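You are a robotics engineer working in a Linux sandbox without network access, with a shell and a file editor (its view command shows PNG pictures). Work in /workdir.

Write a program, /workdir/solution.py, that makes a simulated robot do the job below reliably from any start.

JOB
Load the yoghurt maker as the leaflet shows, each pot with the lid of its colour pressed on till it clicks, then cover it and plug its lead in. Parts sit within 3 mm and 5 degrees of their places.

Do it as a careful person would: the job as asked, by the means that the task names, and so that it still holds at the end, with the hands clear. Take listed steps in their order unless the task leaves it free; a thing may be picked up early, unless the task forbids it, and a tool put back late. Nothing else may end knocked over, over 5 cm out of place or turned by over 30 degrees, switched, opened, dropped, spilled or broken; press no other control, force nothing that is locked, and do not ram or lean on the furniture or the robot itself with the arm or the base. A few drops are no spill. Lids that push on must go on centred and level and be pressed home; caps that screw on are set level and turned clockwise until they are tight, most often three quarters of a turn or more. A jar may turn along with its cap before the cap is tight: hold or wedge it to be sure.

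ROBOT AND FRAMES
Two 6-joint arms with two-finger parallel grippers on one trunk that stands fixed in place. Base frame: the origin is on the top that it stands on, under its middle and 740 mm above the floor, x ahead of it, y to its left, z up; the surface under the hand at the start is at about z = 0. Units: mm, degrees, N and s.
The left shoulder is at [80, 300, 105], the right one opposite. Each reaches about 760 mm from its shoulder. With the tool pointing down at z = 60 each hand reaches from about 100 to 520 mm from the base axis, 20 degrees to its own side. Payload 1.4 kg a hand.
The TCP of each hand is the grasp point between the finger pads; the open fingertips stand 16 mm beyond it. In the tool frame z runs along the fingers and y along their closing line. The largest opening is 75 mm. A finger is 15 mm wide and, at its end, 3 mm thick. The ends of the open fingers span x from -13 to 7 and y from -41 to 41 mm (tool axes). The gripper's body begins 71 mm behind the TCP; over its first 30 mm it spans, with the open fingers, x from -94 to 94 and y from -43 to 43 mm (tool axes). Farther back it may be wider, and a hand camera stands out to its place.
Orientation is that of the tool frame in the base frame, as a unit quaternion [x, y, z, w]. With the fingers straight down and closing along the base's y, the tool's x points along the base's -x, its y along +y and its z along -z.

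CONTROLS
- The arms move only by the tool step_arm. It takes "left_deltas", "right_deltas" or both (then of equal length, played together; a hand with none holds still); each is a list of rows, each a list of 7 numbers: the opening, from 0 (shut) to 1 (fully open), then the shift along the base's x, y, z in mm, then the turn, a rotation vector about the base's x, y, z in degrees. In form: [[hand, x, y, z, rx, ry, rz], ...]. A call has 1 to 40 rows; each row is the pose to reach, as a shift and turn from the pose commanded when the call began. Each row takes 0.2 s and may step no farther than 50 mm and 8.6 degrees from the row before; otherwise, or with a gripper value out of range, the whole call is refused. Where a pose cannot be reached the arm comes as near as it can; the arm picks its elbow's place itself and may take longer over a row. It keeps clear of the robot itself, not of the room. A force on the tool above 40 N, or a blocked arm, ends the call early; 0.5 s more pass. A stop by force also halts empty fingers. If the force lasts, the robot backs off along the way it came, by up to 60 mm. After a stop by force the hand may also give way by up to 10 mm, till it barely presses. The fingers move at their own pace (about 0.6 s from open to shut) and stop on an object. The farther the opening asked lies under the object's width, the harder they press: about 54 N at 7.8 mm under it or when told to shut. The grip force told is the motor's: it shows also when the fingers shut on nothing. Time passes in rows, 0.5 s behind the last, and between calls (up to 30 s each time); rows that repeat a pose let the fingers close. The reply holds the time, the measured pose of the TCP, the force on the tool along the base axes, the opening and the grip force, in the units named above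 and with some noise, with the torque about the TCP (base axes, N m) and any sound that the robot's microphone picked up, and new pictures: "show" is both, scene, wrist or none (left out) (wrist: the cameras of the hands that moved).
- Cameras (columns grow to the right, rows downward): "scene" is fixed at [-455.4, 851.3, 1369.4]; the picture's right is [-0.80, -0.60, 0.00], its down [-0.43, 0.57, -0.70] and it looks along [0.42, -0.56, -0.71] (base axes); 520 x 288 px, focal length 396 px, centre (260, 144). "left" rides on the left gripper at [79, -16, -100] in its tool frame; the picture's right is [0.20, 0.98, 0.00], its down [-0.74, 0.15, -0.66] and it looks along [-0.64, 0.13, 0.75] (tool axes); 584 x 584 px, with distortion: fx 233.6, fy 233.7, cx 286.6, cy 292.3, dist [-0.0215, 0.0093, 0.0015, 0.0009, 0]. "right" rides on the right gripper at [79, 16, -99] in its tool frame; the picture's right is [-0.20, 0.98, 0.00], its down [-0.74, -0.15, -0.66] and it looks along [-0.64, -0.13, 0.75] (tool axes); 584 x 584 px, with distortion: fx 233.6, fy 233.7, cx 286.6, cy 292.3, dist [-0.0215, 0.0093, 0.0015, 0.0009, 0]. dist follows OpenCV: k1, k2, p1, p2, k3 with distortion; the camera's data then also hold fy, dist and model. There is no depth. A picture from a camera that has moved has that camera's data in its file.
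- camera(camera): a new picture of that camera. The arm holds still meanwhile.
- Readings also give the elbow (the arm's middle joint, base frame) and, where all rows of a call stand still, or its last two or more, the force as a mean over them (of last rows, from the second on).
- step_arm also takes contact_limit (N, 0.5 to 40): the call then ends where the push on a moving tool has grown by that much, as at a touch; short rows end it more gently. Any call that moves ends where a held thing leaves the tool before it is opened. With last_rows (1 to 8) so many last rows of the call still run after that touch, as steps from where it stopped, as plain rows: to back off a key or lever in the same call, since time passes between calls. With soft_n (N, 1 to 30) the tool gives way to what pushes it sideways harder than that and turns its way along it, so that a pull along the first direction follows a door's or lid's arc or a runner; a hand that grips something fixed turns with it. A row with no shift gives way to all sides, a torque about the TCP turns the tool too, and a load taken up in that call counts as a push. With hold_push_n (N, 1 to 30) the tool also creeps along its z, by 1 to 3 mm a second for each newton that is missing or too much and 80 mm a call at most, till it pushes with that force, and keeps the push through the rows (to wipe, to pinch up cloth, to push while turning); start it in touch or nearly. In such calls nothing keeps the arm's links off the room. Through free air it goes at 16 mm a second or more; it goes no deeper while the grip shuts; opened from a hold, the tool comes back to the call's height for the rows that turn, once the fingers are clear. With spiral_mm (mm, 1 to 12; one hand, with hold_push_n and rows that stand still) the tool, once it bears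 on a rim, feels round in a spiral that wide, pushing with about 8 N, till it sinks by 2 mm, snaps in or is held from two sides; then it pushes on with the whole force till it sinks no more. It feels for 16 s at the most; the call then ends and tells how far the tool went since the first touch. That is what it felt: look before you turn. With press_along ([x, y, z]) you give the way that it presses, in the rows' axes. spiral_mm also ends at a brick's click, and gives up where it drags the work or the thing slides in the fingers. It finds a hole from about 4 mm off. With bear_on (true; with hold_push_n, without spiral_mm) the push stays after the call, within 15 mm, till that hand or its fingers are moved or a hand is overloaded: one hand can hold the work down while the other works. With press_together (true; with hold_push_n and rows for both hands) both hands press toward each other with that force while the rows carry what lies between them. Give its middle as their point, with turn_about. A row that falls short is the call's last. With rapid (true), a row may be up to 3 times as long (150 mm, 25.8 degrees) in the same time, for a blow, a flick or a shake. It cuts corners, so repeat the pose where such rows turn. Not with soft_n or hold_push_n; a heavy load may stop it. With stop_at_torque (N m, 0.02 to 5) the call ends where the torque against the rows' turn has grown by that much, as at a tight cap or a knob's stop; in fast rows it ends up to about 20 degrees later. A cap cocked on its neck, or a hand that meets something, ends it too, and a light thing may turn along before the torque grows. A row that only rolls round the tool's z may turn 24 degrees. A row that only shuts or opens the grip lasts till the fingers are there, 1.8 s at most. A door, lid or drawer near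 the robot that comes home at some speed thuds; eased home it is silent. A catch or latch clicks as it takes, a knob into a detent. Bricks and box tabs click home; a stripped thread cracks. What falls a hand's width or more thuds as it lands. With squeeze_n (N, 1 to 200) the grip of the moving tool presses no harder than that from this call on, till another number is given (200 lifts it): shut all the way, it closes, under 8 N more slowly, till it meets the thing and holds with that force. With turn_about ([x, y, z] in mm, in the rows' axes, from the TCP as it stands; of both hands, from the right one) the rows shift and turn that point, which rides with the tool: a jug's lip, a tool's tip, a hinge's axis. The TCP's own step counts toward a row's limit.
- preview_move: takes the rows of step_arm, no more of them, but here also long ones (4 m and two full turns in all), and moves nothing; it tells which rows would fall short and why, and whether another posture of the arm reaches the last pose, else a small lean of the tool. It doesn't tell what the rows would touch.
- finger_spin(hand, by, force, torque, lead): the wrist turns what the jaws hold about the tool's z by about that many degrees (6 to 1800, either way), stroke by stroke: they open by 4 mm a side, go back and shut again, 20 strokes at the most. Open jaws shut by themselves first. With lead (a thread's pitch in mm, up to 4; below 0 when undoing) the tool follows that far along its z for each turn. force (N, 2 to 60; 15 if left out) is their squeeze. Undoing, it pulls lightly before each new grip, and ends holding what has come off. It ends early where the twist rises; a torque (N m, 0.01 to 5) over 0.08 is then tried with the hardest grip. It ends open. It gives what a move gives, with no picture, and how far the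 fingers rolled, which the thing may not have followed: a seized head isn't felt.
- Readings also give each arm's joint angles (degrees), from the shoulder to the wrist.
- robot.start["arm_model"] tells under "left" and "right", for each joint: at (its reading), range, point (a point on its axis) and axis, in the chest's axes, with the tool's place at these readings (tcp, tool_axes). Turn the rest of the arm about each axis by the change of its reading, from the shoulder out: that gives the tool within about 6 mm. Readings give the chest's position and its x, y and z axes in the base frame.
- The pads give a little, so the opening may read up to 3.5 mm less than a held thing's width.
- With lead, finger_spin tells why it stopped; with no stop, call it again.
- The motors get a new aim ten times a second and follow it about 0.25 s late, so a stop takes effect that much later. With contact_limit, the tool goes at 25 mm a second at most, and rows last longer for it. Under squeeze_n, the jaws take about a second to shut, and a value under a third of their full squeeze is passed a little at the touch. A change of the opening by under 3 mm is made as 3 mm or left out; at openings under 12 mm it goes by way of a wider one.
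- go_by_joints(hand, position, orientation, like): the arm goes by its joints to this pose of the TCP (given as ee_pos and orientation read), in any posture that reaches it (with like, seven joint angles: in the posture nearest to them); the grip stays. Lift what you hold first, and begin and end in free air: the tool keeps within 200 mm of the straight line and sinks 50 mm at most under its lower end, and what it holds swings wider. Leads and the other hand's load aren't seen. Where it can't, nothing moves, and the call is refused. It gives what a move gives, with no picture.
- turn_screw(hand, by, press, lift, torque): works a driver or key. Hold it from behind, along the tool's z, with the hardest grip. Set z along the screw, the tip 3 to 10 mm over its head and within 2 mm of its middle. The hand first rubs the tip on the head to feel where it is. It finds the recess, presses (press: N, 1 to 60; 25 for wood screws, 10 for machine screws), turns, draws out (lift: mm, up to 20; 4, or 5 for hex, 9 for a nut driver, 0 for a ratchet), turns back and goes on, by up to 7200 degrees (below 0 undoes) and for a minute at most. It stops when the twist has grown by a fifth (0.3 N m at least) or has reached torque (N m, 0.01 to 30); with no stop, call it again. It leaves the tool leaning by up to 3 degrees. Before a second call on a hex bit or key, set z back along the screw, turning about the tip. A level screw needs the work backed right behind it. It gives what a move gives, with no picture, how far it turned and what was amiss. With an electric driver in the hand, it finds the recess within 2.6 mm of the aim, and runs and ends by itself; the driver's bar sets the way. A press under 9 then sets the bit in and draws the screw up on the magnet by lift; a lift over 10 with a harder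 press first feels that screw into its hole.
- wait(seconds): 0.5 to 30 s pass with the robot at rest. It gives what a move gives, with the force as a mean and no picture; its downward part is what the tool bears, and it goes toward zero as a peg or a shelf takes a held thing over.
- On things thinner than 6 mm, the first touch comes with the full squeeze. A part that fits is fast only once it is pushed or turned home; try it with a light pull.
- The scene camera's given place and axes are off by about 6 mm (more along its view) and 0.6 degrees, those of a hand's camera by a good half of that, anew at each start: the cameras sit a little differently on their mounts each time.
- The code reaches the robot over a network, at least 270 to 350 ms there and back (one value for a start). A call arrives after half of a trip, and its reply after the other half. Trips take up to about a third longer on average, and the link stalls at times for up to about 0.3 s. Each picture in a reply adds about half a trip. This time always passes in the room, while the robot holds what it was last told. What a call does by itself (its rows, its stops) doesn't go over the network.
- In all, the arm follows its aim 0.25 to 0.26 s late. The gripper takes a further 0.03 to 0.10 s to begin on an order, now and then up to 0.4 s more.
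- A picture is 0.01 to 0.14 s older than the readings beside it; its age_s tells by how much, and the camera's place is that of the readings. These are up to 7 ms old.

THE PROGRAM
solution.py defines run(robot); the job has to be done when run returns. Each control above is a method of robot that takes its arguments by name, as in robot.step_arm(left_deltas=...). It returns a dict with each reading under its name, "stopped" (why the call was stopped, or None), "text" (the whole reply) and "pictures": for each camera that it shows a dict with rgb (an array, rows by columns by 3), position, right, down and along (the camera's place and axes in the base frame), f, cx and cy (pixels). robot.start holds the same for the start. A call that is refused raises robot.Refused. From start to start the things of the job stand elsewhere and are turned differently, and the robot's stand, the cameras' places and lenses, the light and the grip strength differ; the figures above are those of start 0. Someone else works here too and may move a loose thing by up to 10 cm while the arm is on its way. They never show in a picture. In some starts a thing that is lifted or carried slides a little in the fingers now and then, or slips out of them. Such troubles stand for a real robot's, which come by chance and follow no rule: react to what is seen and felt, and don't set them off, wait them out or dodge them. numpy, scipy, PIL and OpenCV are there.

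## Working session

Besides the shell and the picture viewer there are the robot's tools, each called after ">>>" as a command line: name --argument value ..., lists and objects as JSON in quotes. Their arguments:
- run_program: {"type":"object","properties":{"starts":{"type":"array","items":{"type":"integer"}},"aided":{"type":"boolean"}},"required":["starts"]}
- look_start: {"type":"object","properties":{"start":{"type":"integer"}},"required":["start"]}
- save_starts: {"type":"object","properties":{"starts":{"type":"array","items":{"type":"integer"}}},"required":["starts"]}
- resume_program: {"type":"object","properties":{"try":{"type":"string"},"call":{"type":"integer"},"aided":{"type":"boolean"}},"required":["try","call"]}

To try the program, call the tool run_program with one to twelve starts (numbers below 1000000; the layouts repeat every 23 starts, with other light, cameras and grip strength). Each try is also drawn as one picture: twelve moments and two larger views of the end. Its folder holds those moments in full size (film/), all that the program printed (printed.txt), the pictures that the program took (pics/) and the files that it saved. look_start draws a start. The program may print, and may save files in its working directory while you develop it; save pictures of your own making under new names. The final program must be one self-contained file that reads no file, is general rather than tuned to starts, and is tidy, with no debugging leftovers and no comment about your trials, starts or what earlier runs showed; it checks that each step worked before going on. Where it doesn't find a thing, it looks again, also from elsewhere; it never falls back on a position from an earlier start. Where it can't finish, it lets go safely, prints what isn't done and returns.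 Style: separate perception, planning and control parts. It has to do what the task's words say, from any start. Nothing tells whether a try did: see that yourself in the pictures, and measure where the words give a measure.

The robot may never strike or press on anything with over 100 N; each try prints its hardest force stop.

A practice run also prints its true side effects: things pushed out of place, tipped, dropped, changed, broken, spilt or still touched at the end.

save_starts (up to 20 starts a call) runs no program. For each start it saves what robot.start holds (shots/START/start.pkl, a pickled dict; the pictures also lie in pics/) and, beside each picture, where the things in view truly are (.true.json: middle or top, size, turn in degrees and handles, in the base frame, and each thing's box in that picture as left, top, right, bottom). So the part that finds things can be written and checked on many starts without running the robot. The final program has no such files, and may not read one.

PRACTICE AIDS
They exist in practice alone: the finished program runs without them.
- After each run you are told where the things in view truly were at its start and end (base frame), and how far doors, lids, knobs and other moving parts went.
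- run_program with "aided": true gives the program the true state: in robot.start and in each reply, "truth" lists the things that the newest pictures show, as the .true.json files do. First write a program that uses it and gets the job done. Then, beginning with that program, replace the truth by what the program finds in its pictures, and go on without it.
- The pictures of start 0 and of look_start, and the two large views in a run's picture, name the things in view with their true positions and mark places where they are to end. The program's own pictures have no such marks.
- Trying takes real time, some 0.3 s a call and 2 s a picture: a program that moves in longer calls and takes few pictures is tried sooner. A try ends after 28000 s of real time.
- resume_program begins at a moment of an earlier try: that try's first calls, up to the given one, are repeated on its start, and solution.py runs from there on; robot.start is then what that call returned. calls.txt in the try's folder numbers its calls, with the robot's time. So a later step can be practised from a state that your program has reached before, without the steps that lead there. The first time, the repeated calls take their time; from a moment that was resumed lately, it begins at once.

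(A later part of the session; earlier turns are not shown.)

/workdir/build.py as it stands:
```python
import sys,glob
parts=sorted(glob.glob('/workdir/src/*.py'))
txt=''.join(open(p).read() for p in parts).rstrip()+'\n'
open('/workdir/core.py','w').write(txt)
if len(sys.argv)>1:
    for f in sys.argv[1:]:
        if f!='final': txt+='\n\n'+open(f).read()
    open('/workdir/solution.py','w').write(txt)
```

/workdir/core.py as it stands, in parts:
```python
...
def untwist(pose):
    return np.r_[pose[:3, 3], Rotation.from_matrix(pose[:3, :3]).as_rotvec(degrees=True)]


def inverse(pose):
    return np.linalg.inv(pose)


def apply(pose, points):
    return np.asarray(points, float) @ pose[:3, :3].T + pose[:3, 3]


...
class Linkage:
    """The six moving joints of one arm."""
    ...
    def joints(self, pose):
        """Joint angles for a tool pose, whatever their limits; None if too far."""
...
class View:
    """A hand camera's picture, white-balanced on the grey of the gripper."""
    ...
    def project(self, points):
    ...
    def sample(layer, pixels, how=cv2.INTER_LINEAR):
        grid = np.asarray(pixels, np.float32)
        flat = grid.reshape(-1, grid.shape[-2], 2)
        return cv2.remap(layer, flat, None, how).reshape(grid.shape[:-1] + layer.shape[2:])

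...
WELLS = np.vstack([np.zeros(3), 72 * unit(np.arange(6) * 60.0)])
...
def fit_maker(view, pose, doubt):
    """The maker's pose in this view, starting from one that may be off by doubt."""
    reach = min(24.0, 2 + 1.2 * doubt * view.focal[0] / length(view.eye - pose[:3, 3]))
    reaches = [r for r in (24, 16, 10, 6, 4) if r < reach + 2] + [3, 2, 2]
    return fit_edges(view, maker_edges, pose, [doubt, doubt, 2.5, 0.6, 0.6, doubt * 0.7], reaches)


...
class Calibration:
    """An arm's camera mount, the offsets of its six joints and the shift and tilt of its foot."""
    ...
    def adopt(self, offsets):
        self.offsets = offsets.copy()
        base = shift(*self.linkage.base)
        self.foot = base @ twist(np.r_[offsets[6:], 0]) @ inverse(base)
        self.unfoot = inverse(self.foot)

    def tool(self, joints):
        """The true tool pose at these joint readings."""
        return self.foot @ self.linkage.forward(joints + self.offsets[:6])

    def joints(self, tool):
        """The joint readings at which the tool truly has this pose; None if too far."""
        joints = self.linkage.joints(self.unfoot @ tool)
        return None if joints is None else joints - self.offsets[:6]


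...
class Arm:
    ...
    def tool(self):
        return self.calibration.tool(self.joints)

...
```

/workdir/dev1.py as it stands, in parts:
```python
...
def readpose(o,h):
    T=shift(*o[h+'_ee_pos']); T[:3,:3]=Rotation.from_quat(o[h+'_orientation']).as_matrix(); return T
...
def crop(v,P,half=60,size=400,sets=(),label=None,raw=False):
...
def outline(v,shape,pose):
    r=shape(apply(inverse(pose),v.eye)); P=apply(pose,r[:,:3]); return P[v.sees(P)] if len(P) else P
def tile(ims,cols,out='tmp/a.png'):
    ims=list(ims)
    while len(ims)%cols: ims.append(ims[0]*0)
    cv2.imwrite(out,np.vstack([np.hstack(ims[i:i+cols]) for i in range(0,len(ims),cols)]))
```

View /workdir/tmp/a.png

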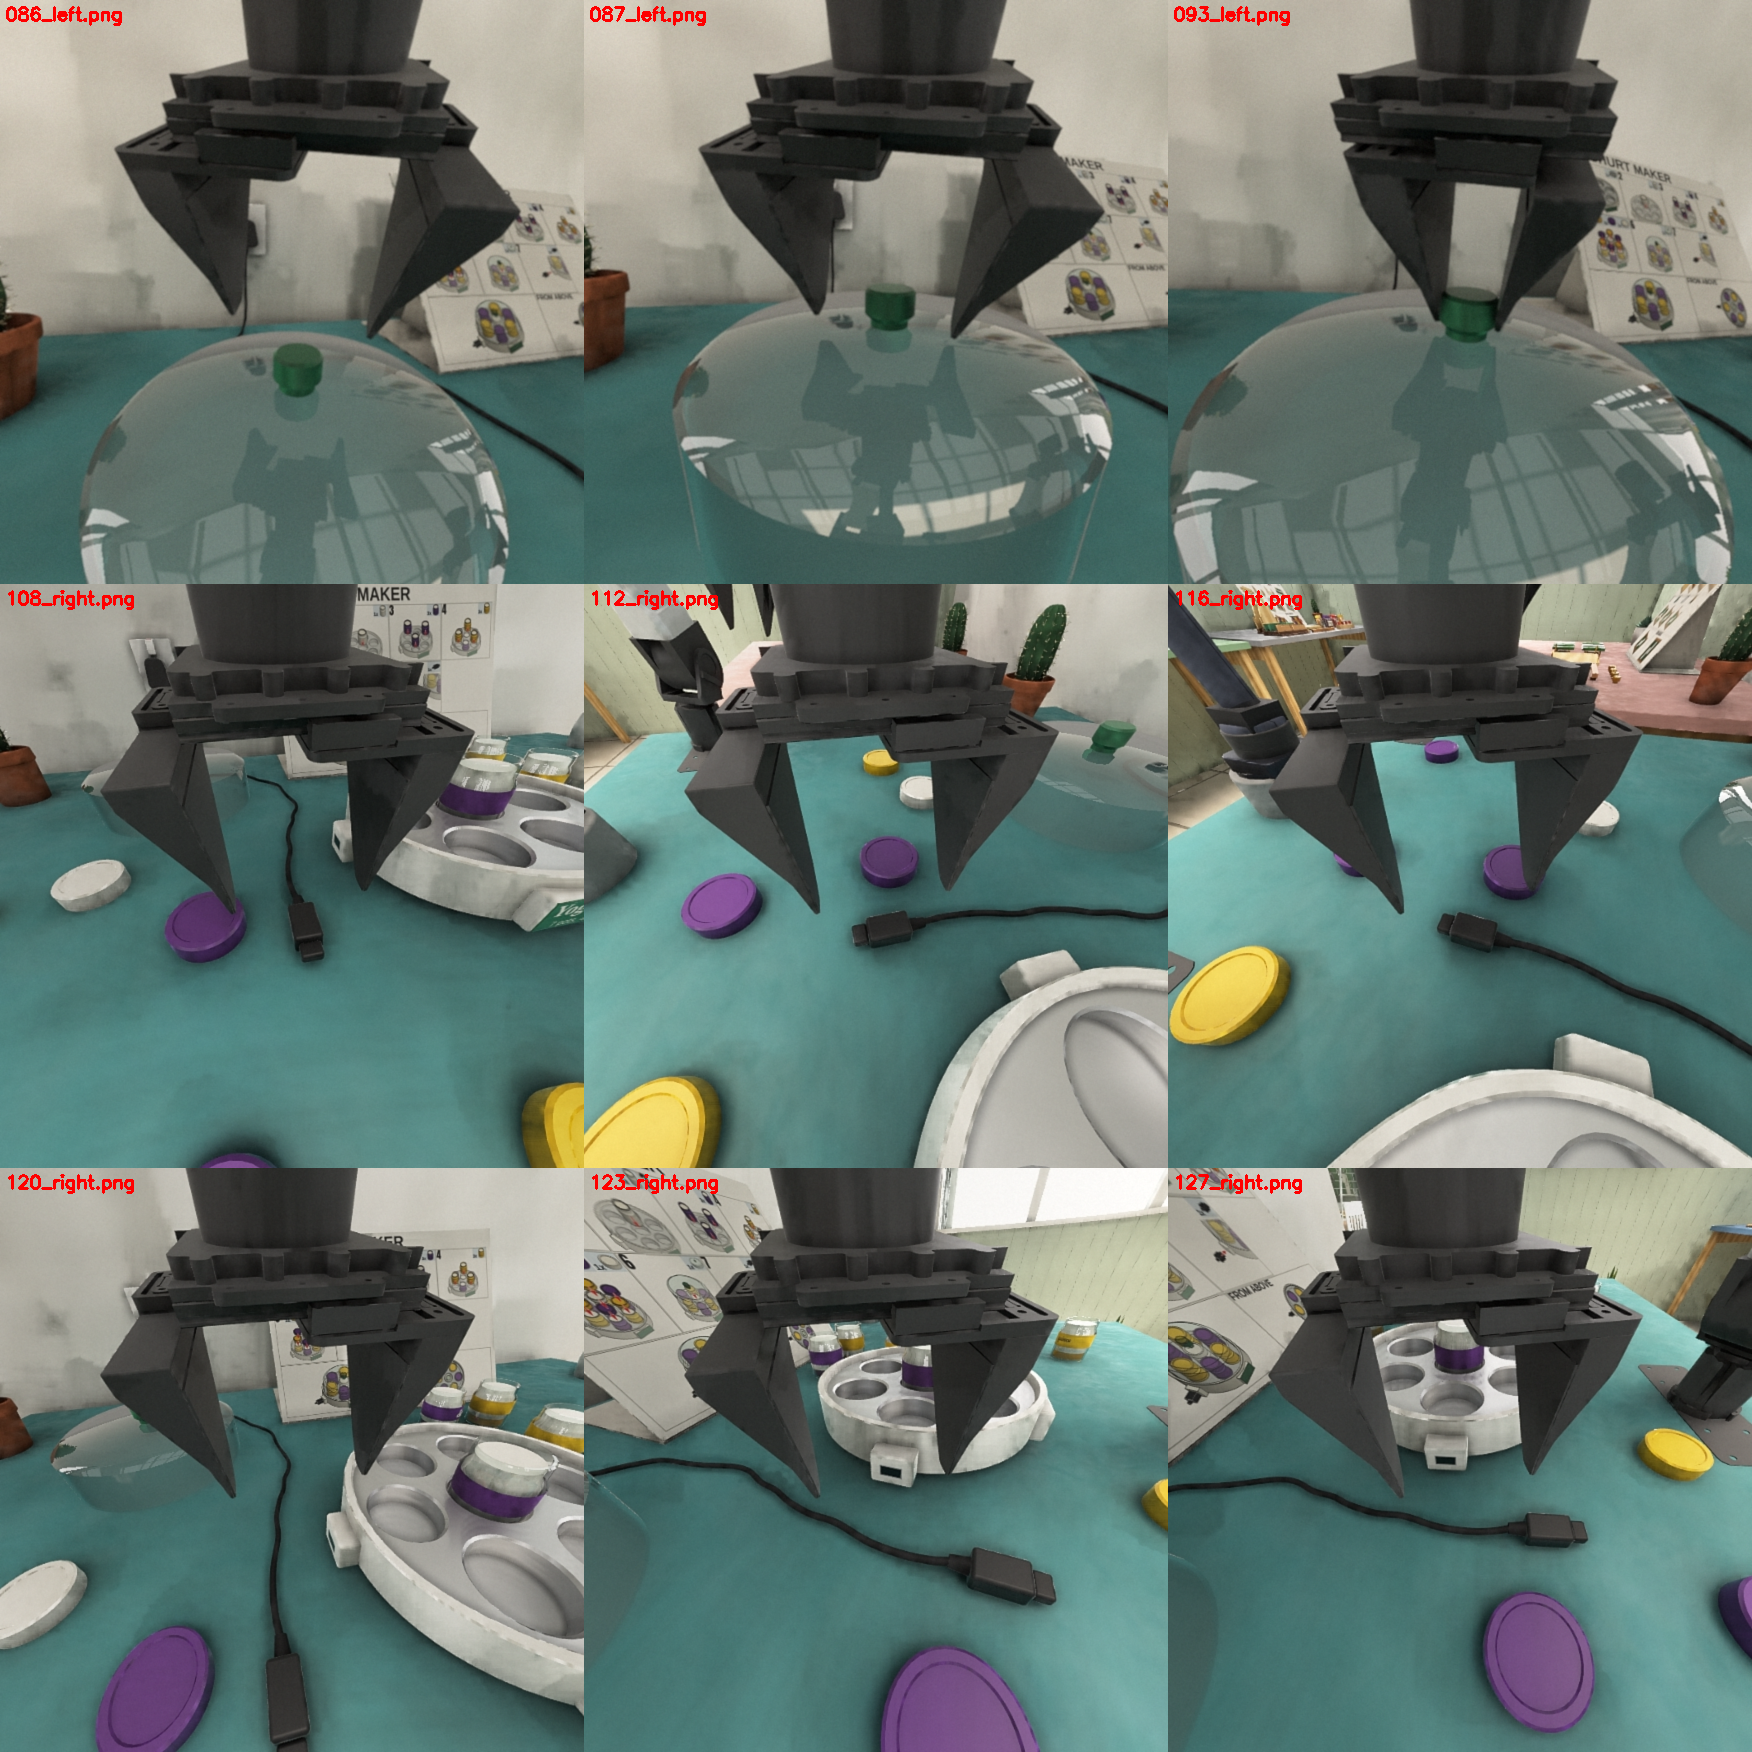

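```bash
cd /workdir && cat >> dev1.py <<'E'
def views_of(run,cal='runs/011_start1/cal.pkl',h='right'):
    ex=pickle.load(open(cal,'rb')); L=pickle.load(open(f'runs/{run}/log.pkl','rb'))[0]; i=int(h=='right')
    c=Calibration(Linkage(h)); c.adopt(ex['off'][i]); out=[]
    for n,o in enumerate(L):
        if h in o.get('pictures',{}) and h+'_ee_pos' in o:
            v=View(o['pictures'][h],ex['mount'][i],c.tool(c.linkage.joints(readpose(o,h))),o[h+'_grip_width']); v.n=n; v.o=o; out.append(v)
    return out,ex['M']
def rectify(v,pose,u,w,res=.1):
    """picture warped on the plane pose @ (u,w,0)"""
    U,W=np.meshgrid(np.arange(*u,res),np.arange(w[1],w[0],-res)); px=v.project(apply(pose,np.dstack([U,W,0*U])))
    im=np.clip(v.sample(v.image,px,cv2.INTER_CUBIC),0,255); im=((im/255)**.7*255).astype(np.uint8)[...,::-1].copy()
    for x in range(int(np.ceil(u[0]/5)*5),int(u[1]),5):
        X=int((x-u[0])/res); im[::6,X]=(0,0,255); cv2.putText(im,str(x),(X,10),0,.35,(0,255,255))
    for y in range(int(np.ceil(w[0]/5)*5)+5,int(w[1]),5):
        Y=int((w[1]-y)/res); im[Y,::6]=(0,0,255); cv2.putText(im,str(y),(0,Y),0,.35,(0,255,255))
    return im
E
cat > tmp/m1.py <<'E'
from dev1 import *
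V,M=views_of('011_start1'); V2,_=views_of('013_start1')
v=V[-3]; f=fit_maker(v,M,4); print(v.n,untwist(inverse(M)@f.pose),f.share)
ims=[crop(v,apply(f.pose,w+[0,0,44]),65,600,[(outline(v,maker_edges,f.pose),(0,0,255))]) for w in WELLS[[2,1,6]]]
for v in V2[-3:]:
    f=fit_maker(v,M,4); print(v.n,untwist(inverse(M)@f.pose),f.share,f.count,f.spread)
    ims.append(crop(v,apply(f.pose,[110,0,34]),60,600,[(outline(v,maker_edges,f.pose),(0,0,255))]))
tile(ims,3)
E
./py tmp/m1.py
```

```text
39 [ 0.08 -1.42  0.93  0.14 -0.12  0.12] 0.6575342465753424
50 [ 0.61 -3.2   0.67 -0.08 -0.14 -0.21] 0.726775956284153 133 [0.46 0.34 0.37 0.17 0.16 0.15]
53 [ 1.77 -3.13  1.42 -0.2  -0.32  0.11] 0.7478260869565218 86 [0.7  0.25 0.25 0.16 0.25 0.37]
56 [ 1.14 -2.05  0.73  0.   -0.03 -0.59] 0.8243243243243243 61 [1.48 0.71 0.77 0.35 0.35 0.5 ]
```

```bash
cd /workdir; ls; wc -l src/*.py exp/*.py; cat build.py; cat py
```

```text
ba0.py
build.py
core.py
dev0.py
dev1.py
exp
explib.py
kin0.py
mont.py
pics
py
runs
shots
solution.py
src
start0
tmp
   18 src/10_head.py
  140 src/20_geometry.py
  211 src/30_view.py
   70 src/40_shapes.py
  174 src/45_find.py
   67 src/50_calibrate.py
   97 src/70_control.py
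   67 exp/common.py
   14 exp/e1.py
   43 exp/e2.py
   23 exp/e3.py
   16 exp/e4.py
   26 exp/e5.py
  966 total
import sys,glob
parts=sorted(glob.glob('/workdir/src/*.py'))
txt=''.join(open(p).read() for p in parts).rstrip()+'\n'
open('/workdir/core.py','w').write(txt)
if len(sys.argv)>1:
    for f in sys.argv[1:]:
        if f!='final': txt+='\n\n'+open(f).read()
    open('/workdir/solution.py','w').write(txt)
#!/bin/bash
rm -f /workdir/tmp/a.png
OMP_NUM_THREADS=1 OPENBLAS_NUM_THREADS=1 PYTHONPATH=/workdir:$PYTHONPATH exec python3 "$@"
```

```bash
cd /workdir; cat src/10_head.py src/20_geometry.py src/30_view.py
```

```text
"""Load a yoghurt maker with seven pots, lid them, cover it and plug it in.

The file has five parts: geometry, perception, planning, control and the job.
Units are mm, degrees and N. Poses are 4 x 4 matrices in the base frame.
"""
import math
from dataclasses import dataclass, field

import cv2
import numpy as np
from scipy import ndimage
from scipy.optimize import least_squares
from scipy.spatial.transform import Rotation


class Trouble(Exception):
    """A step did not work out as it should."""


# =============================================================================
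# Geometry: poses and the arms' kinematics
# =============================================================================

def turn(axis, angle):
    """Pose that turns about the x (0), y (1) or z (2) axis."""
    c, s = math.cos(math.radians(angle)), math.sin(math.radians(angle))
    i, j = (axis + 1) % 3, (axis + 2) % 3
    pose = np.eye(4)
    pose[i, i], pose[i, j], pose[j, i], pose[j, j] = c, -s, s, c
    return pose


def shift(x, y, z):
    pose = np.eye(4)
    pose[:3, 3] = x, y, z
    return pose


def twist(vector):
    """Pose from a shift and a rotation vector."""
    pose = shift(*vector[:3])
    pose[:3, :3] = cv2.Rodrigues(np.radians(np.asarray(vector[3:], float)))[0]
    return pose


def untwist(pose):
    return np.r_[pose[:3, 3], Rotation.from_matrix(pose[:3, :3]).as_rotvec(degrees=True)]


def inverse(pose):
    return np.linalg.inv(pose)


def apply(pose, points):
    return np.asarray(points, float) @ pose[:3, :3].T + pose[:3, 3]


def difference(start, end):
    """Shift and rotation vector from one pose to another, in base axes."""
    return np.r_[end[:3, 3] - start[:3, 3], untwist(end @ inverse(start))[3:]]


def moved(pose, change):
    """The inverse of difference."""
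    result = twist(np.r_[0, 0, 0, change[3:]]) @ pose
    result[:3, 3] = pose[:3, 3] + change[:3]
    return result


def line(start, end, step=25.0, swing=4.5):
    """Poses along a straight move, without its start."""
    change = difference(start, end)
    count = max(1, math.ceil(length(change[:3]) / step), math.ceil(length(change[3:]) / swing))
    return [moved(start, change * (index + 1) / count) for index in range(count)]


def raised(pose, height):
    return shift(0, 0, height) @ pose


def length(vector):
    return float(np.linalg.norm(vector))


def bearing(vector):
    return math.degrees(math.atan2(vector[1], vector[0]))


def unit(angle):
    """Level unit vector(s) of a bearing."""
    a = np.radians(angle)
    return np.stack([np.cos(a), np.sin(a), np.zeros_like(a)], -1)


def wrap(angle, period=360.0):
    return (angle + period / 2) % period - period / 2


def lean(pose):
    """Angle between a pose's z axis and the vertical."""
    return math.degrees(math.acos(np.clip(pose[2, 2], -1, 1)))


def standing(place, yaw=0.0):
    return shift(*place) @ turn(2, yaw)


DOWN = np.diag([-1.0, 1.0, -1.0, 1.0])
UP = np.array([0.0, 0.0, 1.0])


def hand_pose(place, heading, tilt, roll=0.0):
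    """Fingers down, leant by tilt towards heading; the camera trails behind."""
    return standing(place, heading) @ turn(1, -tilt) @ turn(2, roll) @ DOWN


class Linkage:
    """The six moving joints of one arm."""
    LOW = np.array([-148.0, -88, 2, -88, 2, -118])
    HIGH = np.array([173.0, 118, 175, 88, 178, 118])
    SHOULDER, UPPER, FORE, RISE, WRIST = (20, 0, 105), 264.0, 245.0, 60.0, 74.0
    TOOL = np.array([44.0, 0.0, 166.3])

    def __init__(self, name):
        self.side = 1 if name == "right" else -1
        self.base = np.array([60.0, -300.0 * self.side, 0.0])

    def frames(self, q):
        """Poses at the shoulder, elbow, forearm's end, wrist and tool."""
        s = self.side
        shoulder = standing(self.base, s * q[0]) @ shift(*self.SHOULDER) @ turn(1, q[1])
        elbow = shoulder @ shift(0, 0, self.UPPER) @ turn(1, q[2] - 90)
        fore = elbow @ shift(self.FORE, 0, self.RISE) @ turn(1, q[3] - 90)
        wrist = fore @ shift(0, 0, -self.WRIST) @ turn(0, s * (90 - q[4])) @ turn(2, -s * q[5]) @ DOWN
        return shoulder, elbow, fore, wrist, wrist @ shift(*self.TOOL)

    def forward(self, q):
        return self.frames(q)[-1]

    def joints(self, pose):
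        """Joint angles for a tool pose, whatever their limits; None if too far."""
        wrist = pose[:3, 3] - pose[:3, :3] @ self.TOOL - self.base
        swing = bearing(wrist)
        m = turn(2, -swing) @ pose @ DOWN
        pitch = math.atan2(m[0, 2], m[2, 2])
        x = math.hypot(wrist[0], wrist[1]) - self.SHOULDER[0] + self.WRIST * math.sin(pitch)
        z = wrist[2] - self.SHOULDER[2] + self.WRIST * math.cos(pitch)
        fore = math.hypot(self.FORE, self.RISE)
        cosine = (x * x + z * z - self.UPPER ** 2 - fore ** 2) / (2 * self.UPPER * fore)
        if abs(cosine) > 1:
            return None
        bend = math.acos(cosine)
        q2 = math.atan2(x, z) - math.atan2(fore * math.sin(bend), self.UPPER + fore * cosine)
        q3 = bend + math.atan2(self.RISE, self.FORE)
        q5 = math.pi / 2 + self.side * math.asin(np.clip(m[1, 2], -1, 1))
        q6 = -self.side * math.atan2(m[1, 0], m[1, 1])
        return np.degrees([self.side * math.radians(swing), q2, q3, pitch - q2 - q3 + math.pi, q5, q6])


# =============================================================================
# Perception: pictures and edge fitting
# =============================================================================

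# An edge's tone is the mix of R, G and B that drops from its inside to its outside.
ANY, LIGHT, DARK = (0, 0, 0), (0.33, 0.33, 0.33), (-0.33, -0.33, -0.33)
TONES = {"yellow": (0.7, 0.1, -0.8), "purple": (0.6, -1.0, 0.4), "white": (0.8, 0, 0), "green": (-0.3, 0.9, -1.0)}

# One finger, from its gripping face, and the hand's body, in the tool frame.
FINGER = np.array([[6.5, 0, 16], [-6.5, 0, 16], [6.5, 2.5, 16], [-6.5, 2.5, 16], [11, 0, -71],
                   [11, 21.5, -57], [11, 21.5, -71], [-62, 0, -66], [-62, 21.5, -66]])
FULL_OPENING = 75.0


def finger_corners(opening):
    return [(FINGER + [0, opening / 2, 0]) * [1, side, 1] for side in (1, -1)]


class View:
    """A hand camera's picture, white-balanced on the grey of the gripper."""
    GREY_PATCH = np.s_[480:580, 262:332]
    BODY = np.s_[392:, 80:505]

    def __init__(self, picture, mount, tool, opening):
        self.picture, self.mount, self.tool, self.opening = picture, mount, tool, opening
        self.focal = np.array([picture["f"], picture.get("fy", picture["f"])])
        self.centre = np.array([picture["cx"], picture["cy"]])
        self.distortion = picture.get("dist", [0.0] * 5)
        rgb = cv2.GaussianBlur(np.asarray(picture["rgb"], np.float32), (0, 0), 0.7)
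        grey = rgb[self.GREY_PATCH].mean((0, 1))
        gain = grey.mean() / grey
        self.image = np.minimum(rgb * gain, 255 * gain.min()).astype(np.float32)
        self.classes, self.level = self._classify(grey.mean())
        self.clear = self._clear_of_hand()
        self.blockers = []

    def _classify(self, grey):
        """Colour class masks, and the table's brightness."""
        red, green, blue = cv2.split(self.image + 12)
        a, b = np.log(red / green), np.log(blue / green)
        table = (a < -0.2) & (np.abs(b) < 0.12)
        level = float(np.median(green[table])) if table.sum() > 3000 else 2.3 * grey + 12
        neutral = (np.abs(a) < 0.17) & (np.abs(b) < 0.2)
        masks = {"table": table,
                 "yellow": (b < -0.33) & (a > -0.2) & (a < 0.33) & (red > 0.55 * level),
                 "purple": (b > 0.2) & (a > 0.08),
                 "green": (a < -0.25) & (b < -0.14),
                 "pale": neutral & (red > 0.7 * level),
                 "white": neutral & (red > min(1.05 * level, 215)),
                 "dark": neutral & (green < 0.62 * level)}
        return {name: mask.astype(np.float32) for name, mask in masks.items()}, level

    def _clear_of_hand(self):
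        hand = np.zeros(self.image.shape[:2], np.uint8)
        for corners in finger_corners(self.opening):
            pixels = self.project(apply(self.tool, corners))
            cv2.fillConvexPoly(hand, cv2.convexHull(np.round(pixels).astype(np.int32)), 1)
        hand[self.BODY] = 1
        hand[[0, -1]] = hand[:, [0, -1]] = 1
        return 1 - cv2.dilate(hand, np.ones((7, 7), np.uint8)).astype(np.float32)

    @property
    def camera(self):
        return self.tool @ self.mount

    @property
    def eye(self):
        return self.camera[:3, 3]

    def project(self, points):
        camera = self.camera
        local = (np.asarray(points, float) - camera[:3, 3]) @ camera[:3, :3]
        depth = np.maximum(local[..., 2], 1e-3)
        x, y = np.clip(local[..., 0] / depth, -2, 2), np.clip(local[..., 1] / depth, -2, 2)
        k1, k2, p1, p2, k3 = self.distortion
        r = x * x + y * y
        lens = np.stack([x * k + 2 * p1 * x * y + p2 * (r + 2 * x * x),
                         y * k + p1 * (r + 2 * y * y) + 2 * p2 * x * y], -1)
        return lens * self.focal + self.centre

    @staticmethod
    def sample(layer, pixels, how=cv2.INTER_LINEAR):
        grid = np.asarray(pixels, np.float32)
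        flat = grid.reshape(-1, grid.shape[-2], 2)
        return cv2.remap(layer, flat, None, how).reshape(grid.shape[:-1] + layer.shape[2:])

    def sees(self, points):
        """Which points are in the picture and hidden by neither hand nor blockers."""
        seen = self.sample(self.clear, self.project(points)) > 0.99
        for pose, radius, height in self.blockers:
            local = inverse(pose)
            seen &= ~crosses_cylinder(apply(local, self.eye), apply(local, points), radius, height)
        return seen

    def share(self, name, points):
        """Share of the visible points that are of a colour class; nan if most are hidden."""
        seen = self.sees(points)
        if seen.mean() < 0.35:
            return math.nan
        return float(self.sample(self.classes[name], self.project(points))[seen].mean())

    def find_edges(self, pixels, normals, tones, reach):
        """Offsets along the normals to the best edge within reach, and its contrast."""
        steps = np.arange(-reach - 1.25, reach + 1.3, 0.25)
        profile = self.sample(self.image, pixels[:, None] + normals[:, None] * steps[:, None], cv2.INTER_CUBIC)
        drop = profile[:, :-8] - profile[:, 8:]
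        toned = np.einsum("nsc,nc->ns", drop, tones)
        strength = np.where(tones.any(1)[:, None], toned, np.linalg.norm(drop, axis=2) / 1.7) / self.level
        before, at, after = strength[:, :-2], strength[:, 1:-1], strength[:, 2:]
        steps = steps[5:-5]
        peaks = np.where((at >= before) & (at > after), at, 0)
        best = np.arange(len(at)), np.argmax(peaks * np.exp(-0.6 * (steps / reach) ** 2), 1)
        bend = np.minimum(before[best] - 2 * at[best] + after[best], -1e-9)
        return steps[best[1]] + np.clip((before[best] - after[best]) / bend, -1, 1) / 8, peaks[best]


def crosses_cylinder(eye, points, radius, height):
    """Which sight lines from the eye to the points pass through an upright cylinder."""
    ray = points - eye
    a = np.maximum(ray[..., 0] ** 2 + ray[..., 1] ** 2, 1e-9)
    b = ray[..., :2] @ eye[:2] / a
    root = np.sqrt(np.maximum(b * b - (eye[:2] @ eye[:2] - radius ** 2) / a, 0))
    rise = np.where(np.abs(ray[..., 2]) < 1e-9, 1e-9, ray[..., 2])
    foot, top = -eye[2] / rise, (height - eye[2]) / rise
    enter = np.maximum(np.maximum(-b - root, np.minimum(foot, top)), 0)
    leave = np.minimum(np.minimum(-b + root, np.maximum(foot, top)), 1)
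    return leave > enter


def edge(start, end, tone, count=8):
    """Samples of a straight edge that has its inside on the left, as rows (point, tangent, tone)."""
    start, end = np.asarray(start, float), np.asarray(end, float)
    points = start + np.outer((np.arange(count) + 1) / (count + 1), end - start)
    return np.c_[points, np.tile(np.r_[(end - start) / length(end - start), tone], (count, 1))]


def arc(radius, z, tone, eye=None, side=0, centre=(0, 0, 0), count=48):
    """Samples of a level circle: all of it, or its side that faces (1) or shuns (-1) the eye."""
    angles = np.arange(count) * 360 / count
    points = np.add(centre, radius * unit(angles)) + z * UP
    rows = np.c_[points, unit(angles + 90), np.tile(tone, (count, 1))]
    if side:
        sight = (eye - points) / np.linalg.norm(eye - points, axis=1)[:, None]
        rows = rows[side * (sight * unit(angles)).sum(1) > 0.03]
    return rows


@dataclass
class Fit:
    pose: np.ndarray
    share: float        # of the visible edge samples that the picture confirms
    count: int          # of confirmed samples
    spread: np.ndarray  # remaining uncertainty along and about the thing's axes


def fit_edges(view, shape, start, freedom, reaches=(8, 5, 3, 2), faint=0.03, masked=True):
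    """Move a shape from its start pose till its edges lie on those of the picture.

    shape(eye) gives the edge samples seen from an eye in its own frame; freedom holds
    the expected errors of the start pose, as a shift and a turn in that frame.
    """
    freedom = np.maximum(np.asarray(freedom, float), 1e-3)
    x, nudges = np.zeros(6), np.eye(6) * 0.01
    for reach in reaches:
        pose = start @ twist(x)
        rows = shape(apply(inverse(pose), view.eye))
        if masked and len(rows):
            rows = rows[view.sees(apply(pose, rows[:, :3]))]
        if len(rows) < 6:
            return Fit(start, 0.0, 0, freedom)
        points = rows[:, :3]
        pixels = view.project(apply(pose, points))
        along = view.project(apply(pose, points + 0.1 * rows[:, 3:6])) - pixels
        normals = along[:, ::-1] * [-1, 1] / np.maximum(np.linalg.norm(along, axis=1), 1e-9)[:, None]
        offsets, contrast = view.find_edges(pixels, normals, rows[:, 6:], reach)
        slopes = np.stack([((view.project(apply(start @ twist(x + nudge), points)) - pixels) * normals).sum(1)
                           for nudge in nudges], 1) / 0.01
        step, scale = np.zeros(6), max(0.5, reach / 4)
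        for width in (4, 2, 1, 1):
            misses = offsets - slopes @ step
            weights = (contrast > faint) / (1 + (misses / (scale * width)) ** 2) / (2 * scale) ** 2
            information = slopes.T @ (slopes * weights[:, None]) + np.diag(freedom ** -2)
            step = np.linalg.solve(information, slopes.T @ (weights * offsets) - x / freedom ** 2)
        x = x + step
    good = (contrast > faint) & (np.abs(offsets - slopes @ step) < 0.8)
    return Fit(start @ twist(x), float(good.mean()), int(good.sum()), np.sqrt(np.diag(np.linalg.inv(information))))


def finger_edges(_eye):
    """The outline of the fully open fingers."""
    near, far, outer = [6.55, 37.5, 15.9], [-6.5, 37.5, 15.9], [6.55, 40, 15.9]
    bend, root, knee, hip = [-16.6, 37.5, 1.6], [-41.2, 37.5, -35.2], [9, 43.4, -14.2], [10.4, 52.7, -40]
    rows = np.vstack([edge(near, far, DARK, 3), edge(far, bend, DARK, 5), edge(bend, root, DARK, 9),
                      edge(knee, outer, DARK, 8), edge(hip, knee, DARK, 10), edge(outer, near, DARK, 1)])
    return np.vstack([rows, rows * [1, -1, 1, -1, 1, -1, 1, 1, 1]])


def measure_mount(views):
    """The camera's true place on the hand, from where the open fingers show in the pictures."""
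    errors = []
    for view in views:
        fit = fit_edges(view, finger_edges, view.tool, [3.3, 3.3, 3.5, 0.35, 0.35, 0.35],
                        (16, 12, 8, 5, 3, 2), masked=False)
        if fit.share > 0.6:
            errors.append(untwist(inverse(fit.pose) @ view.camera @ inverse(views[0].mount)))
    if not errors:
        raise Trouble("the fingers are not to be seen in the hand camera")
    return twist(np.median(errors, 0)) @ views[0].mount
```

```bash
cd /workdir; cat src/40_shapes.py src/45_find.py
```

```text
# =============================================================================
# Perception: the things of the job
# =============================================================================

# Every thing's frame lies in the middle of its foot; the maker's x points to its socket.
RADIUS = {"pot": 27.0, "lid": 28.0, "maker": 115.0, "cover": 107.0}
HEIGHT = {"pot": 64.0, "lid": 16.0, "maker": 52.0, "cover": 84.0}
WELLS = np.vstack([np.zeros(3), 72 * unit(np.arange(6) * 60.0)])
WELL_FLOOR, DECK = 24.0, 44.0
FILL_RADIUS, FILL_LEVEL = 21.4, 57.8
LABEL_FOOT, LABEL_TOP = 20.0, 44.0


@dataclass(eq=False)
class Thing:
    kind: str
    colour: str
    pose: np.ndarray
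    error: float = 10.0

    @property
    def place(self):
        return self.pose[:3, 3]

    @property
    def cylinder(self):
        return self.pose, RADIUS[self.kind], HEIGHT[self.kind]

    @property
    def name(self):
        return f"{self.colour} {self.kind}".strip()

    def edges(self, eye):
        return {"pot": pot_edges, "lid": lid_edges, "maker": maker_edges}[self.kind](eye, self.colour)


def flanks(radius, foot, top, tone, eye, count=4):
    """The two upright outlines of a cylinder."""
    half = math.degrees(math.acos(min(1.0, radius / length(eye[:2]))))
    left, right = radius * unit(bearing(eye) - half), radius * unit(bearing(eye) + half)
    return np.vstack([edge(left + top * UP, left + foot * UP, tone, count),
                      edge(right + foot * UP, right + top * UP, tone, count)])


def lid_edges(eye, colour):
    tone = TONES[colour]
    return np.vstack([arc(27.6, 14.7, tone, eye, -1), arc(27.6, 0.5, tone, eye, 1)])


def pot_edges(eye, colour):
    rows = [arc(FILL_RADIUS, FILL_LEVEL, TONES["white"], eye, -1), arc(FILL_RADIUS, FILL_LEVEL, LIGHT, eye, 1, count=24)]
    return np.vstack(rows)


def maker_edges(eye, _colour=""):
    rows = [arc(114.7, 51.3, ANY, eye, -1, count=90)]
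    for well in WELLS:
        rows += [arc(29.7, DECK, ANY, eye, 1, well, 30), arc(28.2, 41.2, ANY, eye, -1, well, 30)]
    return np.vstack(rows)


def rings(radii, z, count=16):
    return np.vstack([arc(radius, z, ANY, count=count)[:, :3] for radius in radii])


def front(radius, levels, eye):
    """Points on the side of a cylinder that faces the eye."""
    return np.vstack([radius * unit(bearing(eye) + np.linspace(-50, 50, 9)) + z * UP for z in levels])


# =============================================================================
# Perception: finding things on the table
# =============================================================================

CELL, SIGHT = 5.0, 850.0
GRID = np.stack(np.meshgrid(np.arange(-120, 900, CELL), np.arange(-860, 861, CELL), [0.0], indexing="ij"), -1)[:, :, 0]


def overhead(view, name, z):
    """A colour class as seen from above on a level plane, and where that plane is seen."""
    pixels = view.project(GRID + z * UP)
    seen = view.sample(view.clear, pixels) * (np.linalg.norm(GRID - view.eye, axis=2) < SIGHT)
    return view.sample(view.classes[name], pixels) * seen, seen


def ring_share(layer, inner, outer, least=0.5):
    """For each cell, the class's share in a ring round it; nan where too little is seen."""
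    steps = np.arange(-(outer // CELL), outer // CELL + 1) * CELL
    distance = np.hypot(*np.meshgrid(steps, steps))
    kernel = ((distance >= inner) & (distance <= outer)).astype(np.float32)
    hits, seen = (cv2.filter2D(part, -1, kernel / kernel.sum(), borderType=cv2.BORDER_CONSTANT) for part in layer)
    return np.where(seen > least, hits / np.maximum(seen, 1e-6), np.nan)


def peaks(score, least, apart, most):
    """Places of the best local maxima of a score over the grid."""
    score = cv2.GaussianBlur(np.nan_to_num(score, nan=0.0), (0, 0), 1)
    cells = np.argwhere((score == ndimage.maximum_filter(score, int(apart / CELL))) & (score > least))
    places = []
    for cell in sorted(map(tuple, cells), key=lambda cell: -score[cell]):
        if all(length(GRID[cell] - other) > apart / 2 for other in places):
            places.append(GRID[cell])
    return places[:most]


def round_spots(view, name, z, radius, most):
    layer = overhead(view, name, z)
    inside, around = ring_share(layer, 0, radius), ring_share(layer, radius + 8, radius + 16, 0.3)
    return peaks(np.where(inside > 0.6, inside - around, 0), 0.3, 45, most)


def pot_colour(view, pose):
    """The flavour's colour of a pot standing there, or None if there is none."""
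    eye = apply(inverse(pose), view.eye)
    label = apply(pose, front(27, (26, 32, 38), eye))
    if not view.share("white", apply(pose, rings((6, 12, 17), FILL_LEVEL))) > 0.85:
        return None
    for colour in ("yellow", "purple"):
        if view.share(colour, label) > 0.5:
            return colour
    steep = eye[2] - FILL_LEVEL > 3.5 * length(eye[:2])
    return "white" if not steep and view.share("pale", label) + view.share("dark", label) > 0.75 else None


def is_lid(view, pose, colour):
    eye = apply(inverse(pose), view.eye)
    return (view.share(colour, apply(pose, rings((6, 13, 19, 24), 15))) > 0.85
            and view.share("table", apply(pose, front(36, (0,), eye))) > 0.5)


@dataclass(eq=False)
class Sighting:
    """One thing in one picture."""
    view: View
    kind: str
    colour: str
    local: np.ndarray   # its middle in the camera's frame
    share: float

    @property
    def place(self):
        """Where its sight line puts its foot on the table."""
        ray = self.view.camera[:3, :3] @ self.local
        return (self.view.eye + ray * (MIDDLE[self.kind] - self.view.eye[2]) / ray[2]) * [1, 1, 0]

    @property
    def error(self):
        """How far that place may be off."""
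        distance = length(self.local)
        return 1 + 0.008 * distance ** 2 / max(self.view.eye[2] - MIDDLE[self.kind], 1)


MIDDLE = {"pot": FILL_LEVEL, "lid": 8.0, "maker": DECK, "cover": 80.0}


def sighting(view, kind, colour, fit):
    return Sighting(view, kind, colour, apply(inverse(view.camera) @ fit.pose, MIDDLE[kind] * UP), fit.share)


def find_pots_and_lids(view, slack):
    """Sightings of pots and lids; slack is the doubt in the camera's tilt, in degrees."""
    found, blockers = [], list(view.blockers)

    def try_place(kind, colour, place):
        rise = 1.5 + math.radians(slack) * length(place - view.eye)
        fit = fit_edges(view, Thing(kind, colour, None).edges, standing(place), [rise + 8, rise + 8, rise, 0, 0, 0])
        if fit.share < 0.6 or fit.count < 14 or abs(fit.pose[2, 3]) > 3 * rise:
            return
        colour = pot_colour(view, fit.pose) if kind == "pot" else colour if is_lid(view, fit.pose, colour) else None
        if colour:
            found.append(sighting(view, kind, colour, fit))
            view.blockers.append((fit.pose, RADIUS[kind], HEIGHT[kind]))

    for place in sorted(round_spots(view, "white", FILL_LEVEL, 19, 14), key=lambda place: length(place - view.eye)):
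        try_place("pot", "white", place)
    for colour in ("yellow", "purple", "white"):
        for place in round_spots(view, colour, 10, 26, 8):
            try_place("lid", colour, place)
    view.blockers = blockers
    return found


def group(sightings, gate):
    """Sort sightings into groups that show the same thing, the best supported first."""
    groups = []
    for one in sorted(sightings, key=lambda one: one.error):
        near = [(length(one.place - members[0].place), index) for index, members in enumerate(groups)
                if (members[0].kind, members[0].colour) == (one.kind, one.colour)
                and all(other.view is not one.view for other in members)]
        if near and min(near)[0] < gate(one):
            groups[min(near)[1]].append(one)
        else:
            groups.append([one])
    return sorted(groups, key=lambda members: -sum(one.share ** 2 / one.error ** 0.5 for one in members))


def overhead_of_all(views, name, z):
    parts = [overhead(view, name, z) for view in views]
    seen = sum(part[1] for part in parts)
    return sum(part[0] for part in parts) / np.maximum(seen, 1), np.minimum(seen, 1)


def fit_maker(view, pose, doubt):
    """The maker's pose in this view, starting from one that may be off by doubt."""
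    reach = min(24.0, 2 + 1.2 * doubt * view.focal[0] / length(view.eye - pose[:3, 3]))
    reaches = [r for r in (24, 16, 10, 6, 4) if r < reach + 2] + [3, 2, 2]
    return fit_edges(view, maker_edges, pose, [doubt, doubt, 2.5, 0.6, 0.6, doubt * 0.7], reaches)


def socket_evidence(views, pose):
    """How well a boss and, a quarter turn on, a panel stand out from the maker in this pose."""
    boss = [[x, y, 28.0] for x in (120, 124, 128) for y in (-9, 0, 9)]
    panel = [[x, 119.0, z] for x in (-30, -20, -10, 0, 10, 20, 30) for z in (14, 22, 30)]
    beside = [[x, y, 28.0] for x in (124, 128) for y in (-32, -28, 28, 32)]
    score = 0.0
    for view in views:
        kept, view.blockers = view.blockers, [(pose, RADIUS["maker"], HEIGHT["maker"])]
        score += np.nan_to_num(view.share("table", apply(pose, beside)) - 2 * view.share("table", apply(pose, boss)))
        score += np.nan_to_num(2 * view.share("green", apply(pose, panel)))
        view.blockers = kept
    return score


def find_maker(views):
    """The maker's pose, or None."""
    inside = ring_share(overhead_of_all(views, "pale", DECK), 0, 100)
    around = ring_share(overhead_of_all(views, "table", DECK), 125, 150, 0.3)
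    for place in peaks(np.where(inside > 0.6, inside + around, 0), 0.9, 150, 3):
        whole = apply(standing(place), rings((50, 100), DECK))
        best = max(views, key=lambda view: view.sees(whole).mean() / length(view.eye - place))
        fit = max((fit_maker(best, standing(place, yaw), 12) for yaw in range(0, 60, 10)), key=lambda fit: fit.count)
        if fit.share > 0.55 and fit.count > 60:
            pose = standing(fit.pose[:3, 3] * [1, 1, 0], bearing(fit.pose[:, 0]))
            return max((pose @ turn(2, 60 * k) for k in range(6)), key=lambda pose: socket_evidence(views, pose))
    return None


def maker_sightings(views, pose):
    """For every other outer well, its sightings in the views that show the maker well."""
    fits = [(view, fit_maker(view, pose, 6)) for view in views]
    return [[sighting(view, "maker", "", Fit(fit.pose @ shift(*well), fit.share, fit.count, fit.spread))
             for view, fit in fits if fit.share > 0.55 and fit.count > 70] for well in WELLS[1::2]]
```

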